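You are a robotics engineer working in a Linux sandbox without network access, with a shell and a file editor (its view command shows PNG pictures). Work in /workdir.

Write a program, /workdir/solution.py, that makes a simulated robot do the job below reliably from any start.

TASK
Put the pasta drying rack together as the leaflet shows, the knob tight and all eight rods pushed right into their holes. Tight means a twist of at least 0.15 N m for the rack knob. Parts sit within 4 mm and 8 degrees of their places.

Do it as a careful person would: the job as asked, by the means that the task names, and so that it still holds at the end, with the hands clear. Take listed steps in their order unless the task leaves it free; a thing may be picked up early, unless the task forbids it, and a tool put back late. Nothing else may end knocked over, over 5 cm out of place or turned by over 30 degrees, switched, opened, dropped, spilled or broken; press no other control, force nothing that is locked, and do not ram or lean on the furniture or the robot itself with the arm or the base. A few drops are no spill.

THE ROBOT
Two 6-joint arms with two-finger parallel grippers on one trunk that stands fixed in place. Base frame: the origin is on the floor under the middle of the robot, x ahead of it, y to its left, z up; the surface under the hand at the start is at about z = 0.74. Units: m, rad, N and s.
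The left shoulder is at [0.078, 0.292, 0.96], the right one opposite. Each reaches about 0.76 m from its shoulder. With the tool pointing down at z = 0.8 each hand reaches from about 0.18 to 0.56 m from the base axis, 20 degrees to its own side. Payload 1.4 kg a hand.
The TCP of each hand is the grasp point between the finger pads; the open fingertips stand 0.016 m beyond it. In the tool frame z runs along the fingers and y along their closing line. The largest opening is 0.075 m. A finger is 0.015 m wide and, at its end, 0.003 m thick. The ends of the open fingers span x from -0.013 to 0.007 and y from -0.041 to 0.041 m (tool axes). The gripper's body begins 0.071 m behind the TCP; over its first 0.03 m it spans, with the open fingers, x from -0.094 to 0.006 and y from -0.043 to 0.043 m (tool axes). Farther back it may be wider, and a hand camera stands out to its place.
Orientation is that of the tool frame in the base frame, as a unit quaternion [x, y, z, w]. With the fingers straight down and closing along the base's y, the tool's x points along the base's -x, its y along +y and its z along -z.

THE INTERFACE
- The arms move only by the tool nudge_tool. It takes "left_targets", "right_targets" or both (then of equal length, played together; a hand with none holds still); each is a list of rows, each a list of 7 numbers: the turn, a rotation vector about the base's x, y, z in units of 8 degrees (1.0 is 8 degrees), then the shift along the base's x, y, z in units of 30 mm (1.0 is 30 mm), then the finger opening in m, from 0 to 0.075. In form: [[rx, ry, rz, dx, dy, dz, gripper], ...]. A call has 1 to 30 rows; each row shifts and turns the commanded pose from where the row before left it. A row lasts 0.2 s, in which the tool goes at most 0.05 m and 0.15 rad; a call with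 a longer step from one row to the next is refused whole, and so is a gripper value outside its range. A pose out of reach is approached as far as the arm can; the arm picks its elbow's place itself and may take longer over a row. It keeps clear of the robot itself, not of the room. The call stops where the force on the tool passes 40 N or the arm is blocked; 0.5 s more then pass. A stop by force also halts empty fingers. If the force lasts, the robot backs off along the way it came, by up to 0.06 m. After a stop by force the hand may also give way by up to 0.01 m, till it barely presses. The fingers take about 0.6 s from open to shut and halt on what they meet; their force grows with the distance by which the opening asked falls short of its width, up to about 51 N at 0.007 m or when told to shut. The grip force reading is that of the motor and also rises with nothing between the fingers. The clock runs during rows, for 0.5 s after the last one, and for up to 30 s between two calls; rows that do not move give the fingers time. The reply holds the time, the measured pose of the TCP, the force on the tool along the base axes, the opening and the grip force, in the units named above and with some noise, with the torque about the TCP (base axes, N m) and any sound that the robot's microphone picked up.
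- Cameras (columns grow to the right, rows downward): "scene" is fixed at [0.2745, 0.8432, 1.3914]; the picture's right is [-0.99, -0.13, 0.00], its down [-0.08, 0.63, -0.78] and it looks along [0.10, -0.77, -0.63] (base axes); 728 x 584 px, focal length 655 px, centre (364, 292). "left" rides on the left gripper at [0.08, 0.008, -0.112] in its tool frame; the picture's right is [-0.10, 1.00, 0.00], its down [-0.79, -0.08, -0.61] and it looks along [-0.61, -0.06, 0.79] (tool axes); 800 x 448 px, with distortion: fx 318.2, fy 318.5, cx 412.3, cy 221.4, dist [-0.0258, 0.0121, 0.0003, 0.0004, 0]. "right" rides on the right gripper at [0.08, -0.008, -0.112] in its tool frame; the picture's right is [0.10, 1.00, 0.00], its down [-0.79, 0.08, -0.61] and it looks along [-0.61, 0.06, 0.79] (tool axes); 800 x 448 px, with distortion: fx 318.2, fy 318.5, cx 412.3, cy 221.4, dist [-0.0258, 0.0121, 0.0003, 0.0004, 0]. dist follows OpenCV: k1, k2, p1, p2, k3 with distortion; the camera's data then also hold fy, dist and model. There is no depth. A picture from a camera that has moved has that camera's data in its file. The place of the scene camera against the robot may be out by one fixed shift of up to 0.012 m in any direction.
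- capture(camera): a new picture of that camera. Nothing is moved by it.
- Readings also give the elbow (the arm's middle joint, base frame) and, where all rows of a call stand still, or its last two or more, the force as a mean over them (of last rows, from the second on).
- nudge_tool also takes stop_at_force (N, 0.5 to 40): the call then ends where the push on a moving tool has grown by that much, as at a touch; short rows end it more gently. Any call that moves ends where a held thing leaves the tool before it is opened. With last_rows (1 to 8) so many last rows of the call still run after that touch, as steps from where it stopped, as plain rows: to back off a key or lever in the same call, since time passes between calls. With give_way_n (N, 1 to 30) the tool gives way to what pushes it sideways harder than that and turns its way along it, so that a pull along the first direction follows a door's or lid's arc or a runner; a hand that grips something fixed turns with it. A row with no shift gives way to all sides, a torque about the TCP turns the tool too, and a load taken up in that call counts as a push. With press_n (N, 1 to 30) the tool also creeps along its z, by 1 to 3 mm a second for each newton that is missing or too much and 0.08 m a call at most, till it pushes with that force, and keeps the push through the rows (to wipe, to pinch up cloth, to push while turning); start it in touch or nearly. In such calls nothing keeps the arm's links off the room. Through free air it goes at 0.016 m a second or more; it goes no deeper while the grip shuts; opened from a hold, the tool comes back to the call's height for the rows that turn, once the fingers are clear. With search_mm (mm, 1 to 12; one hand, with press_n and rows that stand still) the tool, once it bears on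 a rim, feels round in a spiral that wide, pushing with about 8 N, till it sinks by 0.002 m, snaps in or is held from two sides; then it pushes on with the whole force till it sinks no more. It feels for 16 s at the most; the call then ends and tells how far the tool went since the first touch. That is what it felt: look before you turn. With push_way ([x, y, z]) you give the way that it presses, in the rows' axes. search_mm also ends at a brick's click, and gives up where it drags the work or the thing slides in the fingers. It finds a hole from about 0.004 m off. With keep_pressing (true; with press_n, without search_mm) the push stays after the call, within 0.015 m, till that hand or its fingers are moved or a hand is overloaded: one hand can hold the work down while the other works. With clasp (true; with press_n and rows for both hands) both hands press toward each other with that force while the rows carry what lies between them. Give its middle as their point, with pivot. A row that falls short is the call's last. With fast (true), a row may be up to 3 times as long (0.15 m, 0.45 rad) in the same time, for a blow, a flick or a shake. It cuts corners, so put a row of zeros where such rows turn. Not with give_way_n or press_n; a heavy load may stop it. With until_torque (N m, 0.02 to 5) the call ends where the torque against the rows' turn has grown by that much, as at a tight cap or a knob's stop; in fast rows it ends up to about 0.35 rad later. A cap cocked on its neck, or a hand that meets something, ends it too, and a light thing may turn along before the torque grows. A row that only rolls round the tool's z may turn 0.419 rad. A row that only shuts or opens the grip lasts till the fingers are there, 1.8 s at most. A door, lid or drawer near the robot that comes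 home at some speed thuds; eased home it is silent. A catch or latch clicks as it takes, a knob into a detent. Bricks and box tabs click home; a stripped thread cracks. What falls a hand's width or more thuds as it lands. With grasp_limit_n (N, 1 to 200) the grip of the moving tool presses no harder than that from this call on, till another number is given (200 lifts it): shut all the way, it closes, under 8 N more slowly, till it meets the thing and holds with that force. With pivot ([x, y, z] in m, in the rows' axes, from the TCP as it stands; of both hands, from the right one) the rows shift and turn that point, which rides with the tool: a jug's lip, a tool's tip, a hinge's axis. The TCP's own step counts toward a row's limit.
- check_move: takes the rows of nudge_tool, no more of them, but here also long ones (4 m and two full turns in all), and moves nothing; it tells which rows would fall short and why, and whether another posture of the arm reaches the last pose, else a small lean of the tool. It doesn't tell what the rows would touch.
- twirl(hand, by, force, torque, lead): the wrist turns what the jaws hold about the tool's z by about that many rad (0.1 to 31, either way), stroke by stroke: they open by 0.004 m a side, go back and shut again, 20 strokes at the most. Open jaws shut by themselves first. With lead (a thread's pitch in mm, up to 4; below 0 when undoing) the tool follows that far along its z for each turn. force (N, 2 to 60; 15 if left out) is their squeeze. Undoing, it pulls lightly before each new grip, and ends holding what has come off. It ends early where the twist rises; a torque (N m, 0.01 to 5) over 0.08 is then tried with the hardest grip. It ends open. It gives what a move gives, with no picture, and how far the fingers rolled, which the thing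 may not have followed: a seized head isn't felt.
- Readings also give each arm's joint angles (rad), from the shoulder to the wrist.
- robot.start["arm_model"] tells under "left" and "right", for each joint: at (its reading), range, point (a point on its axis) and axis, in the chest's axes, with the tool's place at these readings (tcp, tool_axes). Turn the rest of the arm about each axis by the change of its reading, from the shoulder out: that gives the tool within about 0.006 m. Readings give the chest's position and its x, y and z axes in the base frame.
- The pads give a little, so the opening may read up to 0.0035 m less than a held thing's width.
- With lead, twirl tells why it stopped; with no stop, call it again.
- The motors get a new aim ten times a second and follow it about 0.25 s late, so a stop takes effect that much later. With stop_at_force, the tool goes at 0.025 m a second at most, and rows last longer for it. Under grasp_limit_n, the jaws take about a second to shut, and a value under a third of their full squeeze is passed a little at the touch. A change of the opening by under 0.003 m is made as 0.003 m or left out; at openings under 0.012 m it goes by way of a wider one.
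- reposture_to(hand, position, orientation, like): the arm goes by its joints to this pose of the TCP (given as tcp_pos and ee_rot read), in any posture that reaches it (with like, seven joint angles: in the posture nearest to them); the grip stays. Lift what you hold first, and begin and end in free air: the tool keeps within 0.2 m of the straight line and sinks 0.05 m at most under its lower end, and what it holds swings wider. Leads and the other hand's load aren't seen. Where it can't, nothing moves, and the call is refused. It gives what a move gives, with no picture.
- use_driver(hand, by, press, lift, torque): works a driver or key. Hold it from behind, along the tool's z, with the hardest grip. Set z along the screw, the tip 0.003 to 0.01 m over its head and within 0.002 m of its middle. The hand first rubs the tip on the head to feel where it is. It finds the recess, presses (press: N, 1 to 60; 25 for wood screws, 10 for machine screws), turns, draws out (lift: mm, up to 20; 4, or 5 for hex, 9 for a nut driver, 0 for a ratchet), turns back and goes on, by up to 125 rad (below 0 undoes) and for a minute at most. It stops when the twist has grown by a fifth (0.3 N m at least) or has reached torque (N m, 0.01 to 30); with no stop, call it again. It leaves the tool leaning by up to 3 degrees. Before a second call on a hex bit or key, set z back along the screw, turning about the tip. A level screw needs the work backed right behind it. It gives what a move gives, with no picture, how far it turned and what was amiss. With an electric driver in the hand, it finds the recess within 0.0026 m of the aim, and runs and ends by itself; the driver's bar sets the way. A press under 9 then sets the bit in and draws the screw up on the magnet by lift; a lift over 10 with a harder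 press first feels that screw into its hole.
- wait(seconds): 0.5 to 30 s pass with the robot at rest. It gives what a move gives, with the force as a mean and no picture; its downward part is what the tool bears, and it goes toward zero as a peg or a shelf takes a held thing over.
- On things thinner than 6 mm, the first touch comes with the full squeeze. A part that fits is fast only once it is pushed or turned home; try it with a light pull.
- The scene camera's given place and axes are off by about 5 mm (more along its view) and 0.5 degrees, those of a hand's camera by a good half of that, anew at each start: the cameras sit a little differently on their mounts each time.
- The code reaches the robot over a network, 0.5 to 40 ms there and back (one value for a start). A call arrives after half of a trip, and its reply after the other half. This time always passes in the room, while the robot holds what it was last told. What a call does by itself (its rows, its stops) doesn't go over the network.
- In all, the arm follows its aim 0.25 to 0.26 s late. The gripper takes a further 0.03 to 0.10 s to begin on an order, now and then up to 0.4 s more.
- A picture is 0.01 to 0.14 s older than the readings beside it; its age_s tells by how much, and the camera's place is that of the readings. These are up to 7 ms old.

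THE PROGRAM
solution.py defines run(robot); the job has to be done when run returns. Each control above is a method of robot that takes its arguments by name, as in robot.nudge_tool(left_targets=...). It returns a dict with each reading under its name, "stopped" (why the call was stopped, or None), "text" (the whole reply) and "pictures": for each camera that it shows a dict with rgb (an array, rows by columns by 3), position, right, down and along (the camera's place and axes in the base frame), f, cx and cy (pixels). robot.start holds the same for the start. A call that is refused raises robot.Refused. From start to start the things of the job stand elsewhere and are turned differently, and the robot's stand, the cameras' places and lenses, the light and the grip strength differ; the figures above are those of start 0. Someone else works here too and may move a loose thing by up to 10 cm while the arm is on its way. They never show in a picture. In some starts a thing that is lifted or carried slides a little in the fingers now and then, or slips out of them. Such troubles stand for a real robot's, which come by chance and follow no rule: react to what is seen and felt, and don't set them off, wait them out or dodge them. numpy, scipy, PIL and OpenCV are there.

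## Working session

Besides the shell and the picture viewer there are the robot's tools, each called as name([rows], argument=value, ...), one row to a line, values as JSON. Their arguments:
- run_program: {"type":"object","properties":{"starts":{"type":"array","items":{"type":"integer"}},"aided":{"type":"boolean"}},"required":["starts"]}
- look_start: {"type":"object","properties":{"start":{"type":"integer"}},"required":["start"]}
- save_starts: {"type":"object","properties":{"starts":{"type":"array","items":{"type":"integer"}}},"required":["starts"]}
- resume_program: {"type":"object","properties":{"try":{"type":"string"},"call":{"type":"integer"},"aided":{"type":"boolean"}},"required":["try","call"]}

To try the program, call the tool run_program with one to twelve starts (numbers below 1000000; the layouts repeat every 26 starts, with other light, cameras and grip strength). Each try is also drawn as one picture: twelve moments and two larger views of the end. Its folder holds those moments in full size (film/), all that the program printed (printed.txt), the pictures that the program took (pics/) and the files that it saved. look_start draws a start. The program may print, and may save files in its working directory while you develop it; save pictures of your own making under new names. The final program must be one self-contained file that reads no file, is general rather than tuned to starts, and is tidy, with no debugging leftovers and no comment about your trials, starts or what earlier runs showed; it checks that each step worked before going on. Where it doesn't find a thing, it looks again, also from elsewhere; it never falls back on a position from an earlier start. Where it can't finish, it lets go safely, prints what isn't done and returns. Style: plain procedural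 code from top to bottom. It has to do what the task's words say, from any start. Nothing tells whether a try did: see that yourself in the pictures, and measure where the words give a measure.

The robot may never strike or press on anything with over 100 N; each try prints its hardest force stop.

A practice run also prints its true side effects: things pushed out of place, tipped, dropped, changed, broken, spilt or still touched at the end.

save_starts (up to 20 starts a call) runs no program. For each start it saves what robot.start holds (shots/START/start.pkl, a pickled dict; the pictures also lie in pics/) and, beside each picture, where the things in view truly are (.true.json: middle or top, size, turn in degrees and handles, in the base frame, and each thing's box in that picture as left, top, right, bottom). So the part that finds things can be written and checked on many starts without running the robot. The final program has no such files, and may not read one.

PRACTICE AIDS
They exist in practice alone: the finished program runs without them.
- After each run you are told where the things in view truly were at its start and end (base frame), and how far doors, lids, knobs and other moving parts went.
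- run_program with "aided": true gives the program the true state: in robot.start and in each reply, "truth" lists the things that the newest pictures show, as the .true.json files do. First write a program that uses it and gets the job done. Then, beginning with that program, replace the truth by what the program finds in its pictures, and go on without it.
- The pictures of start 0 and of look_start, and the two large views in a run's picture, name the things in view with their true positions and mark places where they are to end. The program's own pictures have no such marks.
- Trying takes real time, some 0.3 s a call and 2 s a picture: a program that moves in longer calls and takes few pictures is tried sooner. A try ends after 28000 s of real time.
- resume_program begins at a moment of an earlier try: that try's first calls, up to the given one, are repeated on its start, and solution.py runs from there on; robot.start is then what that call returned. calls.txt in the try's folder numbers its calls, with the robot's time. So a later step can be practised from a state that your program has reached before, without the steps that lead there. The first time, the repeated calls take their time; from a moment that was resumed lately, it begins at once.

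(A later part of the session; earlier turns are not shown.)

run_program(starts=[229,231,234,235,236,237,238,239,240,241,242,251])

```text
start 229: the program ran to its end; ended at 808 s after 577 calls; force stops 0; side effects: none; picture: runs/056_start229/film.png
truly, at the start (base frame, m): lower foot bar middle [0.559, 0.014, 0.754], turned -90.0 degrees; upper foot bar middle [0.407, 0.003, 0.754], turned 64.0 degrees; rack post middle [0.454, 0.198, 0.753], turned -105.0 degrees; red hub middle [0.357, -0.196, 0.752], turned -24.0 degrees; white spacer middle [0.66, 0.084, 0.757], turned -107.0 degrees; green hub middle [0.7, -0.081, 0.752], turned 46.0 degrees; drying rod middle [0.473, 0.38, 0.759], turned -75.0 degrees; drying rod middle [0.513, 0.39, 0.759], turned -75.0 degrees; drying rod middle [0.555, 0.401, 0.759], turned -75.0 degrees; drying rod middle [0.595, 0.412, 0.759], turned -75.0 degrees; drying rod middle [0.465, -0.252, 0.759], turned -122.0 degrees; drying rod middle [0.501, -0.275, 0.759], turned -122.0 degrees; drying rod middle [0.537, -0.298, 0.759], turned -122.0 degrees; drying rod middle [0.572, -0.32, 0.759], turned -122.0 degrees; rack knob middle [0.674, -0.178, 0.756], turned 117.0 degrees; rod rest middle [0.519, -0.286, 0.75], turned -122.0 degrees
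truly, at the end (base frame, m): lower foot bar middle [0.404, 0.01, 0.754], turned -43.0 degrees; upper foot bar middle [0.404, 0.01, 0.754], turned -133.0 degrees; rack post middle [0.404, 0.01, 0.876], turned -45.0 degrees; red hub middle [0.404, 0.01, 0.93], turned 45.0 degrees; white spacer middle [0.404, 0.01, 0.959], turned -45.0 degrees; green hub middle [0.404, 0.01, 0.988], turned 90.0 degrees; drying rod middle [0.347, -0.047, 0.926], turned 44.0 degrees; drying rod middle [0.461, -0.048, 0.926], turned 134.0 degrees; drying rod middle [0.485, 0.012, 0.984], turned -178.0 degrees; drying rod middle [0.404, 0.091, 0.984], turned -90.0 degrees; drying rod middle [0.459, 0.07, 0.926], turned 48.0 degrees; drying rod middle [0.347, 0.066, 0.926], turned 136.0 degrees; drying rod middle [0.323, 0.012, 0.985], turned 178.0 degrees; drying rod middle [0.404, -0.071, 0.985], turned -91.0 degrees; rack knob middle [0.404, 0.01, 1.016], turned -156.0 degrees; rod rest middle [0.529, 0.395, 0.75], turned -76.0 degrees
The rack is together, its knob tight and its eight rods home.

start 231: the program ran to its end; ended at 851 s after 588 calls; force stops 0; side effects: none; picture: runs/056_start231/film.png
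truly, at the start (base frame, m): lower foot bar middle [0.476, -0.009, 0.754], turned 37.0 degrees; upper foot bar middle [0.306, -0.054, 0.754], turned -95.0 degrees; rack post middle [0.48, 0.116, 0.753], turned -92.0 degrees; red hub middle [0.512, -0.173, 0.752], turned -165.0 degrees; white spacer middle [0.618, -0.109, 0.757], turned 164.0 degrees; green hub middle [0.397, -0.149, 0.752], turned -100.0 degrees; drying rod middle [0.318, 0.307, 0.759], turned -88.0 degrees; drying rod middle [0.36, 0.308, 0.759], turned -88.0 degrees; drying rod middle [0.403, 0.309, 0.759], turned -88.0 degrees; drying rod middle [0.445, 0.311, 0.759], turned -88.0 degrees; drying rod middle [0.357, -0.437, 0.759], turned -69.0 degrees; drying rod middle [0.396, -0.422, 0.759], turned -69.0 degrees; drying rod middle [0.436, -0.407, 0.759], turned -69.0 degrees; drying rod middle [0.475, -0.392, 0.759], turned -69.0 degrees; rack knob middle [0.615, -0.216, 0.756], turned 69.0 degrees; rod rest middle [0.416, -0.414, 0.75], turned -69.0 degrees
truly, at the end (base frame, m): lower foot bar middle [0.42, 0.002, 0.754], turned 136.0 degrees; upper foot bar middle [0.42, 0.002, 0.754], turned 46.0 degrees; rack post middle [0.42, 0.002, 0.876], turned -45.0 degrees; red hub middle [0.42, 0.002, 0.93], turned -45.0 degrees; white spacer middle [0.42, 0.002, 0.959], turned -45.0 degrees; green hub middle [0.42, 0.001, 0.988], turned 1.0 degrees; drying rod middle [0.418, 0.082, 0.985], turned 91.0 degrees; drying rod middle [0.501, 0.005, 0.984], turned 2.0 degrees; drying rod middle [0.361, -0.054, 0.926], turned -137.0 degrees; drying rod middle [0.475, -0.058, 0.926], turned 132.0 degrees; drying rod middle [0.477, 0.059, 0.926], turned -135.0 degrees; drying rod middle [0.362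, 0.058, 0.926], turned -44.0 degrees; drying rod middle [0.34, -0.003, 0.984], turned 4.0 degrees; drying rod middle [0.422, -0.079, 0.985], turned 92.0 degrees; rack knob middle [0.42, 0.002, 1.016], turned 138.0 degrees; rod rest middle [0.415, -0.414, 0.75], turned -69.0 degrees
Setback: the upper foot bar is not where it was
The rack is together, its knob tight and its eight rods home.

start 234: the program ran to its end; ended at 839 s after 586 calls; force stops 0; side effects: none; picture: runs/056_start234/film.png
truly, at the start (base frame, m): lower foot bar middle [0.451, 0.032, 0.754], turned -89.0 degrees; upper foot bar middle [0.254, -0.001, 0.754], turned 103.0 degrees; rack post middle [0.493, 0.236, 0.753], turned -76.0 degrees; red hub middle [0.571, 0.059, 0.752], turned -180.0 degrees; white spacer middle [0.557, -0.266, 0.757], turned 160.0 degrees; green hub middle [0.369, 0.117, 0.752], turned 152.0 degrees; drying rod middle [0.384, 0.4, 0.759], turned -77.0 degrees; drying rod middle [0.425, 0.41, 0.759], turned -77.0 degrees; drying rod middle [0.466, 0.42, 0.759], turned -77.0 degrees; drying rod middle [0.507, 0.429, 0.759], turned -77.0 degrees; drying rod middle [0.336, -0.217, 0.759], turned -86.0 degrees; drying rod middle [0.378, -0.214, 0.759], turned -86.0 degrees; drying rod middle [0.421, -0.211, 0.759], turned -86.0 degrees; drying rod middle [0.463, -0.209, 0.759], turned -86.0 degrees; rack knob middle [0.573, -0.055, 0.756], turned -94.0 degrees; rod rest middle [0.4, -0.213, 0.75], turned -86.0 degrees
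truly, at the end (base frame, m): lower foot bar middle [0.391, -0.003, 0.754], turned -134.0 degrees; upper foot bar middle [0.391, -0.003, 0.754], turned 136.0 degrees; rack post middle [0.391, -0.003, 0.876], turned -44.0 degrees; red hub middle [0.391, -0.003, 0.93], turned -134.0 degrees; white spacer middle [0.391, -0.003, 0.959], turned -44.0 degrees; green hub middle [0.391, -0.003, 0.988], turned -179.0 degrees; drying rod middle [0.337, -0.063, 0.926], turned -132.0 degrees; drying rod middle [0.448, -0.061, 0.926], turned 134.0 degrees; drying rod middle [0.472, 0.0, 0.984], turned -178.0 degrees; drying rod middle [0.389, 0.078, 0.984], turned -89.0 degrees; drying rod middle [0.449, 0.054, 0.926], turned 44.0 degrees; drying rod middle [0.333, 0.054, 0.926], turned 135.0 degrees; drying rod middle [0.31, -0.005, 0.984], turned -178.0 degrees; drying rod middle [0.392, -0.084, 0.985], turned -90.0 degrees; rack knob middle [0.391, -0.003, 1.016], turned -28.0 degrees; rod rest middle [0.442, 0.414, 0.75], turned -77.0 degrees
The rack is together, its knob tight and its eight rods home.

start 235: the program ran to its end; ended at 831 s after 581 calls; force stops 0; side effects: none; picture: runs/056_start235/film.png
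truly, at the start (base frame, m): lower foot bar middle [0.412, 0.089, 0.754], turned 94.0 degrees; upper foot bar middle [0.327, 0.03, 0.754], turned -90.0 degrees; rack post middle [0.388, 0.266, 0.753], turned -91.0 degrees; red hub middle [0.292, -0.14, 0.752], turned 172.0 degrees; white spacer middle [0.505, -0.027, 0.757], turned 60.0 degrees; green hub middle [0.548, -0.142, 0.752], turned -143.0 degrees; drying rod middle [0.299, 0.436, 0.759], turned -124.0 degrees; drying rod middle [0.334, 0.412, 0.759], turned -124.0 degrees; drying rod middle [0.369, 0.388, 0.759], turned -124.0 degrees; drying rod middle [0.404, 0.364, 0.759], turned -124.0 degrees; drying rod middle [0.29, -0.281, 0.759], turned -94.0 degrees; drying rod middle [0.332, -0.284, 0.759], turned -94.0 degrees; drying rod middle [0.375, -0.286, 0.759], turned -94.0 degrees; drying rod middle [0.417, -0.289, 0.759], turned -94.0 degrees; rack knob middle [0.641, -0.115, 0.756], turned 172.0 degrees; rod rest middle [0.351, 0.4, 0.75], turned -124.0 degrees
truly, at the end (base frame, m): lower foot bar middle [0.386, 0.001, 0.754], turned 136.0 degrees; upper foot bar middle [0.386, 0.001, 0.754], turned 47.0 degrees; rack post middle [0.386, 0.001, 0.876], turned -44.0 degrees; red hub middle [0.386, 0.002, 0.93], turned -44.0 degrees; white spacer middle [0.386, 0.001, 0.959], turned 136.0 degrees; green hub middle [0.386, 0.001, 0.988], turned -89.0 degrees; drying rod middle [0.327, -0.054, 0.926], turned -138.0 degrees; drying rod middle [0.441, -0.057, 0.926], turned -48.0 degrees; drying rod middle [0.467, 0.002, 0.984], turned 0.0 degrees; drying rod middle [0.385, 0.082, 0.985], turned 90.0 degrees; drying rod middle [0.305, -0.003, 0.984], turned -176.0 degrees; drying rod middle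 [0.327, 0.057, 0.926], turned 137.0 degrees; drying rod middle [0.442, 0.06, 0.926], turned 46.0 degrees; drying rod middle [0.386, -0.079, 0.985], turned -90.0 degrees; rack knob middle [0.386, 0.001, 1.016], turned -115.0 degrees; rod rest middle [0.354, 0.398, 0.75], turned -124.0 degrees
Setback: the rack post is not where it was
The rack is together, its knob tight and its eight rods home.

start 236: the program ran to its end; ended at 846 s after 579 calls; force stops 0; side effects: none; picture: runs/056_start236/film.png
truly, at the start (base frame, m): lower foot bar middle [0.445, 0.007, 0.754], turned 61.0 degrees; upper foot bar middle [0.32, -0.129, 0.754], turned -96.0 degrees; rack post middle [0.488, 0.188, 0.753], turned -96.0 degrees; red hub middle [0.597, -0.168, 0.752], turned -103.0 degrees; white spacer middle [0.4, -0.234, 0.757], turned 22.0 degrees; green hub middle [0.586, -0.06, 0.752], turned -176.0 degrees; drying rod middle [0.346, 0.4, 0.759], turned -112.0 degrees; drying rod middle [0.385, 0.384, 0.759], turned -112.0 degrees; drying rod middle [0.424, 0.368, 0.759], turned -112.0 degrees; drying rod middle [0.463, 0.352, 0.759], turned -112.0 degrees; drying rod middle [0.357, -0.386, 0.759], turned -77.0 degrees; drying rod middle [0.398, -0.376, 0.759], turned -77.0 degrees; drying rod middle [0.44, -0.367, 0.759], turned -77.0 degrees; drying rod middle [0.481, -0.357, 0.759], turned -77.0 degrees; rack knob middle [0.645, -0.238, 0.756], turned 5.0 degrees; rod rest middle [0.405, 0.376, 0.75], turned -112.0 degrees
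truly, at the end (base frame, m): lower foot bar middle [0.412, 0.003, 0.754], turned 47.0 degrees; upper foot bar middle [0.412, 0.003, 0.754], turned -43.0 degrees; rack post middle [0.412, 0.003, 0.876], turned -44.0 degrees; red hub middle [0.412, 0.003, 0.93], turned 46.0 degrees; white spacer middle [0.412, 0.002, 0.959], turned 136.0 degrees; green hub middle [0.412, 0.003, 0.988], turned -89.0 degrees; drying rod middle [0.355, -0.054, 0.926], turned -136.0 degrees; drying rod middle [0.468, -0.056, 0.926], turned -47.0 degrees; drying rod middle [0.493, 0.004, 0.985], turned 1.0 degrees; drying rod middle [0.411, 0.084, 0.985], turned 91.0 degrees; drying rod middle [0.468, 0.062, 0.926], turned -133.0 degrees; drying rod middle [0.353, 0.057, 0.926], turned -42.0 degrees; drying rod middle [0.331, 0.001, 0.984], turned 1.0 degrees; drying rod middle [0.413, -0.078, 0.985], turned 91.0 degrees; rack knob middle [0.412, 0.003, 1.016], turned 94.0 degrees; rod rest middle [0.402, 0.377, 0.75], turned -112.0 degrees
Setback: the upper foot bar is not where it was
The rack is together, its knob tight and its eight rods home.

start 237: the program ran to its end; ended at 839 s after 575 calls; force stops 0; side effects: none; picture: runs/056_start237/film.png
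truly, at the start (base frame, m): lower foot bar middle [0.5, 0.038, 0.754], turned -6.0 degrees; upper foot bar middle [0.325, -0.072, 0.754], turned 82.0 degrees; rack post middle [0.536, 0.122, 0.753], turned -95.0 degrees; red hub middle [0.468, -0.213, 0.752], turned -93.0 degrees; white spacer middle [0.695, -0.236, 0.757], turned 167.0 degrees; green hub middle [0.613, -0.061, 0.752], turned -156.0 degrees; drying rod middle [0.39, 0.345, 0.759], turned -100.0 degrees; drying rod middle [0.431, 0.337, 0.759], turned -100.0 degrees; drying rod middle [0.473, 0.33, 0.759], turned -100.0 degrees; drying rod middle [0.515, 0.323, 0.759], turned -100.0 degrees; drying rod middle [0.434, -0.408, 0.759], turned -122.0 degrees; drying rod middle [0.47, -0.43, 0.759], turned -122.0 degrees; drying rod middle [0.506, -0.453, 0.759], turned -122.0 degrees; drying rod middle [0.542, -0.475, 0.759], turned -122.0 degrees; rack knob middle [0.538, -0.243, 0.756], turned -18.0 degrees; rod rest middle [0.488, -0.441, 0.75], turned -122.0 degrees
truly, at the end (base frame, m): lower foot bar middle [0.464, 0.012, 0.754], turned 46.0 degrees; upper foot bar middle [0.464, 0.012, 0.754], turned 136.0 degrees; rack post middle [0.464, 0.012, 0.876], turned -45.0 degrees; red hub middle [0.464, 0.012, 0.93], turned 45.0 degrees; white spacer middle [0.464, 0.012, 0.959], turned -46.0 degrees; green hub middle [0.464, 0.013, 0.988], turned -90.0 degrees; drying rod middle [0.405, -0.043, 0.926], turned -137.0 degrees; drying rod middle [0.519, -0.047, 0.926], turned -48.0 degrees; drying rod middle [0.545, 0.014, 0.984], turned 1.0 degrees; drying rod middle [0.465, 0.093, 0.984], turned 90.0 degrees; drying rod middle [0.521, 0.069, 0.926], turned 45.0 degrees; drying rod middle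 [0.41, 0.072, 0.926], turned 132.0 degrees; drying rod middle [0.383, 0.014, 0.984], turned 179.0 degrees; drying rod middle [0.464, -0.068, 0.985], turned -90.0 degrees; rack knob middle [0.464, 0.012, 1.016], turned 58.0 degrees; rod rest middle [0.449, 0.334, 0.75], turned -101.0 degrees
The rack is together, its knob tight and its eight rods home.

start 238: the program ran to its end; ended at 848 s after 598 calls; force stops 0; side effects: none; picture: runs/056_start238/film.png
truly, at the start (base frame, m): lower foot bar middle [0.507, -0.07, 0.754], turned -83.0 degrees; upper foot bar middle [0.367, -0.021, 0.754], turned -91.0 degrees; rack post middle [0.456, 0.168, 0.753], turned -76.0 degrees; red hub middle [0.494, -0.268, 0.752], turned -145.0 degrees; white spacer middle [0.692, -0.365, 0.757], turned 123.0 degrees; green hub middle [0.616, 0.0, 0.752], turned 20.0 degrees; drying rod middle [0.446, 0.339, 0.759], turned -101.0 degrees; drying rod middle [0.487, 0.331, 0.759], turned -101.0 degrees; drying rod middle [0.529, 0.322, 0.759], turned -101.0 degrees; drying rod middle [0.57, 0.314, 0.759], turned -101.0 degrees; drying rod middle [0.367, -0.448, 0.759], turned -81.0 degrees; drying rod middle [0.408, -0.441, 0.759], turned -81.0 degrees; drying rod middle [0.45, -0.434, 0.759], turned -81.0 degrees; drying rod middle [0.492, -0.428, 0.759], turned -81.0 degrees; rack knob middle [0.579, -0.146, 0.756], turned 156.0 degrees; rod rest middle [0.429, -0.438, 0.75], turned -81.0 degrees
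truly, at the end (base frame, m): lower foot bar middle [0.424, 0.012, 0.754], turned -44.0 degrees; upper foot bar middle [0.423, 0.012, 0.754], turned -134.0 degrees; rack post middle [0.423, 0.012, 0.876], turned -44.0 degrees; red hub middle [0.424, 0.012, 0.93], turned 46.0 degrees; white spacer middle [0.424, 0.012, 0.959], turned -134.0 degrees; green hub middle [0.424, 0.012, 0.988], turned -179.0 degrees; drying rod middle [0.369, -0.049, 0.926], turned -131.0 degrees; drying rod middle [0.48, -0.047, 0.926], turned -47.0 degrees; drying rod middle [0.504, 0.011, 0.984], turned -1.0 degrees; drying rod middle [0.423, 0.093, 0.985], turned 91.0 degrees; drying rod middle [0.482, 0.068, 0.926], turned -137.0 degrees; drying rod middle [0.364, 0.067, 0.926], turned -42.0 degrees; drying rod middle [0.343, 0.01, 0.984], turned 1.0 degrees; drying rod middle [0.423, -0.069, 0.985], turned 89.0 degrees; rack knob middle [0.423, 0.012, 1.016], turned -138.0 degrees; rod rest middle [0.431, -0.437, 0.75], turned -81.0 degrees
The rack is together, its knob tight and its eight rods home.

start 239: the program ran to its end; ended at 894 s after 628 calls; force stops 0; side effects: none; picture: runs/056_start239/film.png
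truly, at the start (base frame, m): lower foot bar middle [0.491, -0.12, 0.754], turned 92.0 degrees; upper foot bar middle [0.405, -0.113, 0.754], turned -94.0 degrees; rack post middle [0.513, 0.175, 0.753], turned -101.0 degrees; red hub middle [0.573, 0.038, 0.752], turned 134.0 degrees; white spacer middle [0.571, -0.115, 0.757], turned -55.0 degrees; green hub middle [0.752, -0.314, 0.752], turned -91.0 degrees; drying rod middle [0.503, 0.368, 0.759], turned -125.0 degrees; drying rod middle [0.538, 0.343, 0.759], turned -125.0 degrees; drying rod middle [0.573, 0.319, 0.759], turned -125.0 degrees; drying rod middle [0.607, 0.294, 0.759], turned -125.0 degrees; drying rod middle [0.366, -0.428, 0.759], turned -93.0 degrees; drying rod middle [0.407, -0.43, 0.759], turned -93.0 degrees; drying rod middle [0.45, -0.432, 0.759], turned -93.0 degrees; drying rod middle [0.492, -0.434, 0.759], turned -93.0 degrees; rack knob middle [0.554, -0.348, 0.756], turned 5.0 degrees; rod rest middle [0.429, -0.431, 0.75], turned -93.0 degrees
truly, at the end (base frame, m): lower foot bar middle [0.413, 0.01, 0.754], turned 137.0 degrees; upper foot bar middle [0.413, 0.01, 0.754], turned -132.0 degrees; rack post middle [0.413, 0.009, 0.876], turned -43.0 degrees; red hub middle [0.413, 0.01, 0.93], turned -133.0 degrees; white spacer middle [0.413, 0.01, 0.959], turned 47.0 degrees; green hub middle [0.412, 0.01, 0.988], turned 2.0 degrees; drying rod middle [0.356, -0.048, 0.926], turned -135.0 degrees; drying rod middle [0.471, -0.047, 0.926], turned -45.0 degrees; drying rod middle [0.493, 0.011, 0.984], turned 1.0 degrees; drying rod middle [0.411, 0.09, 0.985], turned 91.0 degrees; drying rod middle [0.466, 0.071, 0.926], turned -130.0 degrees; drying rod middle [0.353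, 0.064, 0.926], turned -42.0 degrees; drying rod middle [0.332, 0.008, 0.984], turned 1.0 degrees; drying rod middle [0.414, -0.071, 0.984], turned 91.0 degrees; rack knob middle [0.413, 0.009, 1.016], turned 89.0 degrees; rod rest middle [0.426, -0.43, 0.75], turned -92.0 degrees
Setback: the rack knob is not where it was
The rack is together, its knob tight and its eight rods home.

start 240: the program ran to its end; ended at 823 s after 556 calls; force stops 0; side effects: none; picture: runs/056_start240/film.png
truly, at the start (base frame, m): lower foot bar middle [0.552, 0.181, 0.754], turned 9.0 degrees; upper foot bar middle [0.394, -0.008, 0.754], turned 81.0 degrees; rack post middle [0.447, 0.251, 0.753], turned -90.0 degrees; red hub middle [0.672, -0.251, 0.752], turned 58.0 degrees; white spacer middle [0.268, -0.198, 0.757], turned 85.0 degrees; green hub middle [0.653, 0.059, 0.752], turned 59.0 degrees; drying rod middle [0.469, 0.352, 0.759], turned -70.0 degrees; drying rod middle [0.508, 0.366, 0.759], turned -70.0 degrees; drying rod middle [0.549, 0.38, 0.759], turned -70.0 degrees; drying rod middle [0.588, 0.394, 0.759], turned -70.0 degrees; drying rod middle [0.341, -0.352, 0.759], turned -85.0 degrees; drying rod middle [0.382, -0.348, 0.759], turned -85.0 degrees; drying rod middle [0.425, -0.345, 0.759], turned -85.0 degrees; drying rod middle [0.467, -0.341, 0.759], turned -85.0 degrees; rack knob middle [0.563, -0.132, 0.756], turned 12.0 degrees; rod rest middle [0.404, -0.347, 0.75], turned -85.0 degrees
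truly, at the end (base frame, m): lower foot bar middle [0.422, 0.019, 0.754], turned 136.0 degrees; upper foot bar middle [0.422, 0.019, 0.754], turned 47.0 degrees; rack post middle [0.423, 0.019, 0.876], turned -44.0 degrees; red hub middle [0.422, 0.019, 0.93], turned -134.0 degrees; white spacer middle [0.422, 0.019, 0.959], turned -135.0 degrees; green hub middle [0.422, 0.02, 0.988], turned -179.0 degrees; drying rod middle [0.365, -0.038, 0.926], turned 45.0 degrees; drying rod middle [0.479, -0.038, 0.926], turned 135.0 degrees; drying rod middle [0.503, 0.023, 0.984], turned -177.0 degrees; drying rod middle [0.423, 0.1, 0.985], turned -90.0 degrees; drying rod middle [0.477, 0.08, 0.926], turned -131.0 degrees; drying rod middle [0.367, 0.079, 0.926], turned -48.0 degrees; drying rod middle [0.341, 0.016, 0.984], turned 3.0 degrees; drying rod middle [0.423, -0.061, 0.985], turned 90.0 degrees; rack knob middle [0.423, 0.019, 1.016], turned 87.0 degrees; rod rest middle [0.403, -0.346, 0.75], turned -86.0 degrees
The rack is together, its knob tight and its eight rods home.

start 241: the program ran to its end; ended at 836 s after 577 calls; force stops 0; side effects: none; picture: runs/056_start241/film.png
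truly, at the start (base frame, m): lower foot bar middle [0.572, 0.023, 0.754], turned 2.0 degrees; upper foot bar middle [0.478, 0.137, 0.754], turned 1.0 degrees; rack post middle [0.403, 0.233, 0.753], turned -104.0 degrees; red hub middle [0.616, -0.122, 0.752], turned -57.0 degrees; white spacer middle [0.387, -0.095, 0.757], turned 171.0 degrees; green hub middle [0.753, -0.257, 0.752], turned -123.0 degrees; drying rod middle [0.361, 0.394, 0.759], turned -103.0 degrees; drying rod middle [0.402, 0.385, 0.759], turned -103.0 degrees; drying rod middle [0.444, 0.376, 0.759], turned -103.0 degrees; drying rod middle [0.485, 0.366, 0.759], turned -103.0 degrees; drying rod middle [0.433, -0.31, 0.759], turned -87.0 degrees; drying rod middle [0.475, -0.308, 0.759], turned -87.0 degrees; drying rod middle [0.518, -0.306, 0.759], turned -87.0 degrees; drying rod middle [0.56, -0.305, 0.759], turned -87.0 degrees; rack knob middle [0.634, -0.224, 0.756], turned -101.0 degrees; rod rest middle [0.497, -0.307, 0.75], turned -87.0 degrees
truly, at the end (base frame, m): lower foot bar middle [0.388, 0.005, 0.754], turned 136.0 degrees; upper foot bar middle [0.388, 0.005, 0.754], turned 46.0 degrees; rack post middle [0.388, 0.005, 0.876], turned -45.0 degrees; red hub middle [0.388, 0.005, 0.93], turned 46.0 degrees; white spacer middle [0.388, 0.005, 0.959], turned -44.0 degrees; green hub middle [0.387, 0.005, 0.988], turned 0.0 degrees; drying rod middle [0.329, -0.051, 0.926], turned -137.0 degrees; drying rod middle [0.444, -0.053, 0.926], turned -46.0 degrees; drying rod middle [0.468, 0.004, 0.984], turned -1.0 degrees; drying rod middle [0.387, 0.086, 0.984], turned 90.0 degrees; drying rod middle [0.446, 0.061, 0.926], turned -137.0 degrees; drying rod middle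 [0.328, 0.06, 0.926], turned -43.0 degrees; drying rod middle [0.307, 0.005, 0.984], turned 0.0 degrees; drying rod middle [0.387, -0.076, 0.985], turned 89.0 degrees; rack knob middle [0.388, 0.005, 1.016], turned 2.0 degrees; rod rest middle [0.423, 0.38, 0.75], turned -102.0 degrees
Setback: the upper foot bar is not where it was
The rack is together, its knob tight and its eight rods home.

start 242: the program ran to its end; ended at 873 s after 637 calls; force stops 0; side effects: none; picture: runs/056_start242/film.png
truly, at the start (base frame, m): lower foot bar middle [0.594, 0.026, 0.754], turned -166.0 degrees; upper foot bar middle [0.402, 0.05, 0.754], turned -98.0 degrees; rack post middle [0.503, 0.235, 0.753], turned -103.0 degrees; red hub middle [0.506, -0.154, 0.752], turned 35.0 degrees; white spacer middle [0.49, -0.067, 0.757], turned -55.0 degrees; green hub middle [0.628, -0.189, 0.752], turned -33.0 degrees; drying rod middle [0.41, 0.403, 0.759], turned -103.0 degrees; drying rod middle [0.451, 0.394, 0.759], turned -103.0 degrees; drying rod middle [0.493, 0.384, 0.759], turned -103.0 degrees; drying rod middle [0.534, 0.375, 0.759], turned -103.0 degrees; drying rod middle [0.377, -0.316, 0.759], turned -115.0 degrees; drying rod middle [0.415, -0.334, 0.759], turned -115.0 degrees; drying rod middle [0.453, -0.352, 0.759], turned -115.0 degrees; drying rod middle [0.491, -0.37, 0.759], turned -115.0 degrees; rack knob middle [0.634, -0.344, 0.756], turned 130.0 degrees; rod rest middle [0.434, -0.343, 0.75], turned -115.0 degrees
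truly, at the end (base frame, m): lower foot bar middle [0.413, 0.013, 0.754], turned -44.0 degrees; upper foot bar middle [0.413, 0.013, 0.754], turned 46.0 degrees; rack post middle [0.413, 0.013, 0.876], turned -44.0 degrees; red hub middle [0.413, 0.012, 0.93], turned 135.0 degrees; white spacer middle [0.413, 0.012, 0.959], turned -45.0 degrees; green hub middle [0.413, 0.012, 0.988], turned 0.0 degrees; drying rod middle [0.353, -0.043, 0.926], turned -138.0 degrees; drying rod middle [0.469, -0.047, 0.926], turned -47.0 degrees; drying rod middle [0.494, 0.011, 0.984], turned -2.0 degrees; drying rod middle [0.412, 0.093, 0.984], turned 91.0 degrees; drying rod middle [0.47, 0.07, 0.926], turned 46.0 degrees; drying rod middle [0.355, 0.069, 0.926], turned 136.0 degrees; drying rod middle [0.332, 0.013, 0.984], turned 179.0 degrees; drying rod middle [0.414, -0.069, 0.984], turned -89.0 degrees; rack knob middle [0.413, 0.013, 1.016], turned -116.0 degrees; rod rest middle [0.432, -0.342, 0.75], turned -115.0 degrees
Setback: the green hub is not where it was
The rack is together, its knob tight and its eight rods home.

start 251: the program ran to its end; ended at 863 s after 598 calls; force stops 0; side effects: none; picture: runs/056_start251/film.png
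truly, at the start (base frame, m): lower foot bar middle [0.443, -0.143, 0.754], turned -164.0 degrees; upper foot bar middle [0.276, -0.059, 0.754], turned 91.0 degrees; rack post middle [0.461, 0.118, 0.753], turned -80.0 degrees; red hub middle [0.335, -0.281, 0.752], turned -11.0 degrees; white spacer middle [0.592, -0.363, 0.757], turned -1.0 degrees; green hub middle [0.402, -0.029, 0.752], turned -64.0 degrees; drying rod middle [0.424, 0.301, 0.759], turned -104.0 degrees; drying rod middle [0.465, 0.291, 0.759], turned -104.0 degrees; drying rod middle [0.506, 0.28, 0.759], turned -104.0 degrees; drying rod middle [0.547, 0.27, 0.759], turned -104.0 degrees; drying rod middle [0.355, -0.426, 0.759], turned -105.0 degrees; drying rod middle [0.396, -0.437, 0.759], turned -105.0 degrees; drying rod middle [0.437, -0.448, 0.759], turned -105.0 degrees; drying rod middle [0.477, -0.46, 0.759], turned -105.0 degrees; rack knob middle [0.563, -0.25, 0.756], turned 68.0 degrees; rod rest middle [0.416, -0.443, 0.75], turned -105.0 degrees
truly, at the end (base frame, m): lower foot bar middle [0.398, -0.012, 0.754], turned -133.0 degrees; upper foot bar middle [0.398, -0.012, 0.754], turned 137.0 degrees; rack post middle [0.398, -0.012, 0.876], turned -43.0 degrees; red hub middle [0.398, -0.011, 0.93], turned 47.0 degrees; white spacer middle [0.398, -0.011, 0.959], turned 137.0 degrees; green hub middle [0.398, -0.011, 0.988], turned 2.0 degrees; drying rod middle [0.344, -0.073, 0.926], turned -130.0 degrees; drying rod middle [0.455, -0.069, 0.926], turned -46.0 degrees; drying rod middle [0.478, -0.011, 0.984], turned 0.0 degrees; drying rod middle [0.396, 0.069, 0.985], turned 91.0 degrees; drying rod middle [0.456, 0.045, 0.926], turned -137.0 degrees; drying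 rod middle [0.341, 0.047, 0.926], turned -47.0 degrees; drying rod middle [0.317, -0.014, 0.984], turned 2.0 degrees; drying rod middle [0.399, -0.092, 0.985], turned 90.0 degrees; rack knob middle [0.398, -0.012, 1.016], turned 144.0 degrees; rod rest middle [0.412, -0.441, 0.75], turned -105.0 degrees
Setback: the rack has not turned as it should
The rack is together, its knob tight and its eight rods home.
```

```bash
cd /workdir; ls runs/056_start251 runs/056_start251/film; cat runs/056_start251/printed.txt; grep -n "has not turned" -B45 -A8 solution.py | head -150
```

```text
runs/056_start251:
calls.txt
film
film.png
pics
printed.txt
solution.py

runs/056_start251/film:
00_0s.png
01_54s.png
02_91s.png
03_162s.png
04_225s.png
05_349s.png
06_437s.png
07_561s.png
08_634s.png
09_758s.png
10_804s.png
11_863s.png
Setback: the rack has not turned as it should
The rack is together, its knob tight and its eight rods home.
2293-    hold_foot(OTHER[hand], reached(hand, knob_poses(lean, headings)))
2294-    shake_rack(0.002, 0.003)
2295-    reach_for(hand, KNOB, inv(where(KNOB)) @ knob_poses(lean, headings[0]), KNOB_OPENING)
2296-    stops = 0
2297-    for stroke in range(40):
2298-        grip(hand, 0.0)
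2299-        if abs(ARMS[hand]["width"] - WIDTH[KNOB] + 0.001) > 0.004:
2300-            raise Setback("the fingers have missed the %s" % KNOB)
2301-        stopped = follow({hand: rows_through(hand, knob_poses(lean, headings[1:]), 0.5 if stops else 0.9)}, False, until_torque=TWIST)["stopped"]
2302-        stops = stops + 1 if stopped else 0
2303-        ARMS[hand]["opening"] = KNOB_OPENING
2304-        T = tool_pose(hand)
2305-        back = headings[wrap(headings - np.arctan2(T[1, 2], T[0, 2])) > -0.02][::-1]
2306-        follow({hand: rows_through(hand, knob_poses(lean, back if len(back) else headings[:1]), 1.0)}, fingers_first=True)
2307-        height = check_knob(hand) if stopped or stroke % 5 == 4 else None
2308-        if stopped and ("torque" not in stopped or height > 0.002):
2309-            raise Setback("the hand was stopped before the %s was down" % KNOB)
2310-        if stops == 2:
2311-            break
2312-    else:
2313-        raise Setback("the %s has not come tight" % KNOB)
2314-    WORLD["tight"] = True
2315-    grip(OTHER[hand], 0.06)
2316-    back_off(SIDE)
2317-    shake_rack(0.003, 0.003)
2318-    look(OTHER[hand], [LOWER, UPPER, POST])
2319-
2320-
2321-def turn_rack(angle):
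2322-    """Turns the whole rack clockwise by its knob, which only makes that tighter."""
2323-    hand, lean, headings = turning_hand()
2324-    stand_back(OTHER[hand])
2325-    sweep = min(angle + 0.03, headings[0] - headings[-1])
2326-    headings = headings.mean() + np.linspace(sweep / 2, -sweep / 2, 15)
2327-    take_hold(hand, KNOB, inv(where(KNOB)) @ knob_poses(lean, headings[0]))
2328-    start, centre, before = where(LOWER), where(KNOB)[:3, 3], tool_pose(hand)
2329-    follow({hand: rows_through(hand, knob_poses(lean, headings[1:]), 0.5)}, False, until_torque=MOST_TWIST)
2330-    turned = yaw_of(tool_pose(hand)[:3, :3] @ before[:3, :3].T) + 0.03
2331-    THINGS[LOWER]["T"] = swung(start, centre, turned)
2332-    shake_rack(0.005, 0.003)
2333-    grip(hand, approach_opening(KNOB))
2334-    back_off([hand])
2335-    pic = picture(hand)
2336-    if min(compare(pic, [GREEN, RED, KNOB, SPACER])[:2]) < AGREES:
2337-        if not relocate_rack(pic, [swung(start, centre, part) for part in np.linspace(turned, 0, 2 + int(abs(turned) / 0.17))]):
2338:            raise Setback("the rack has not turned as it should")
2339-
2340-
2341-# ---------------------------------------------------------------- the rods
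2342-
2343-def opposite(hole):
2344-    return hole[0], (hole[1] + 2) % 4
2345-
2346-
```

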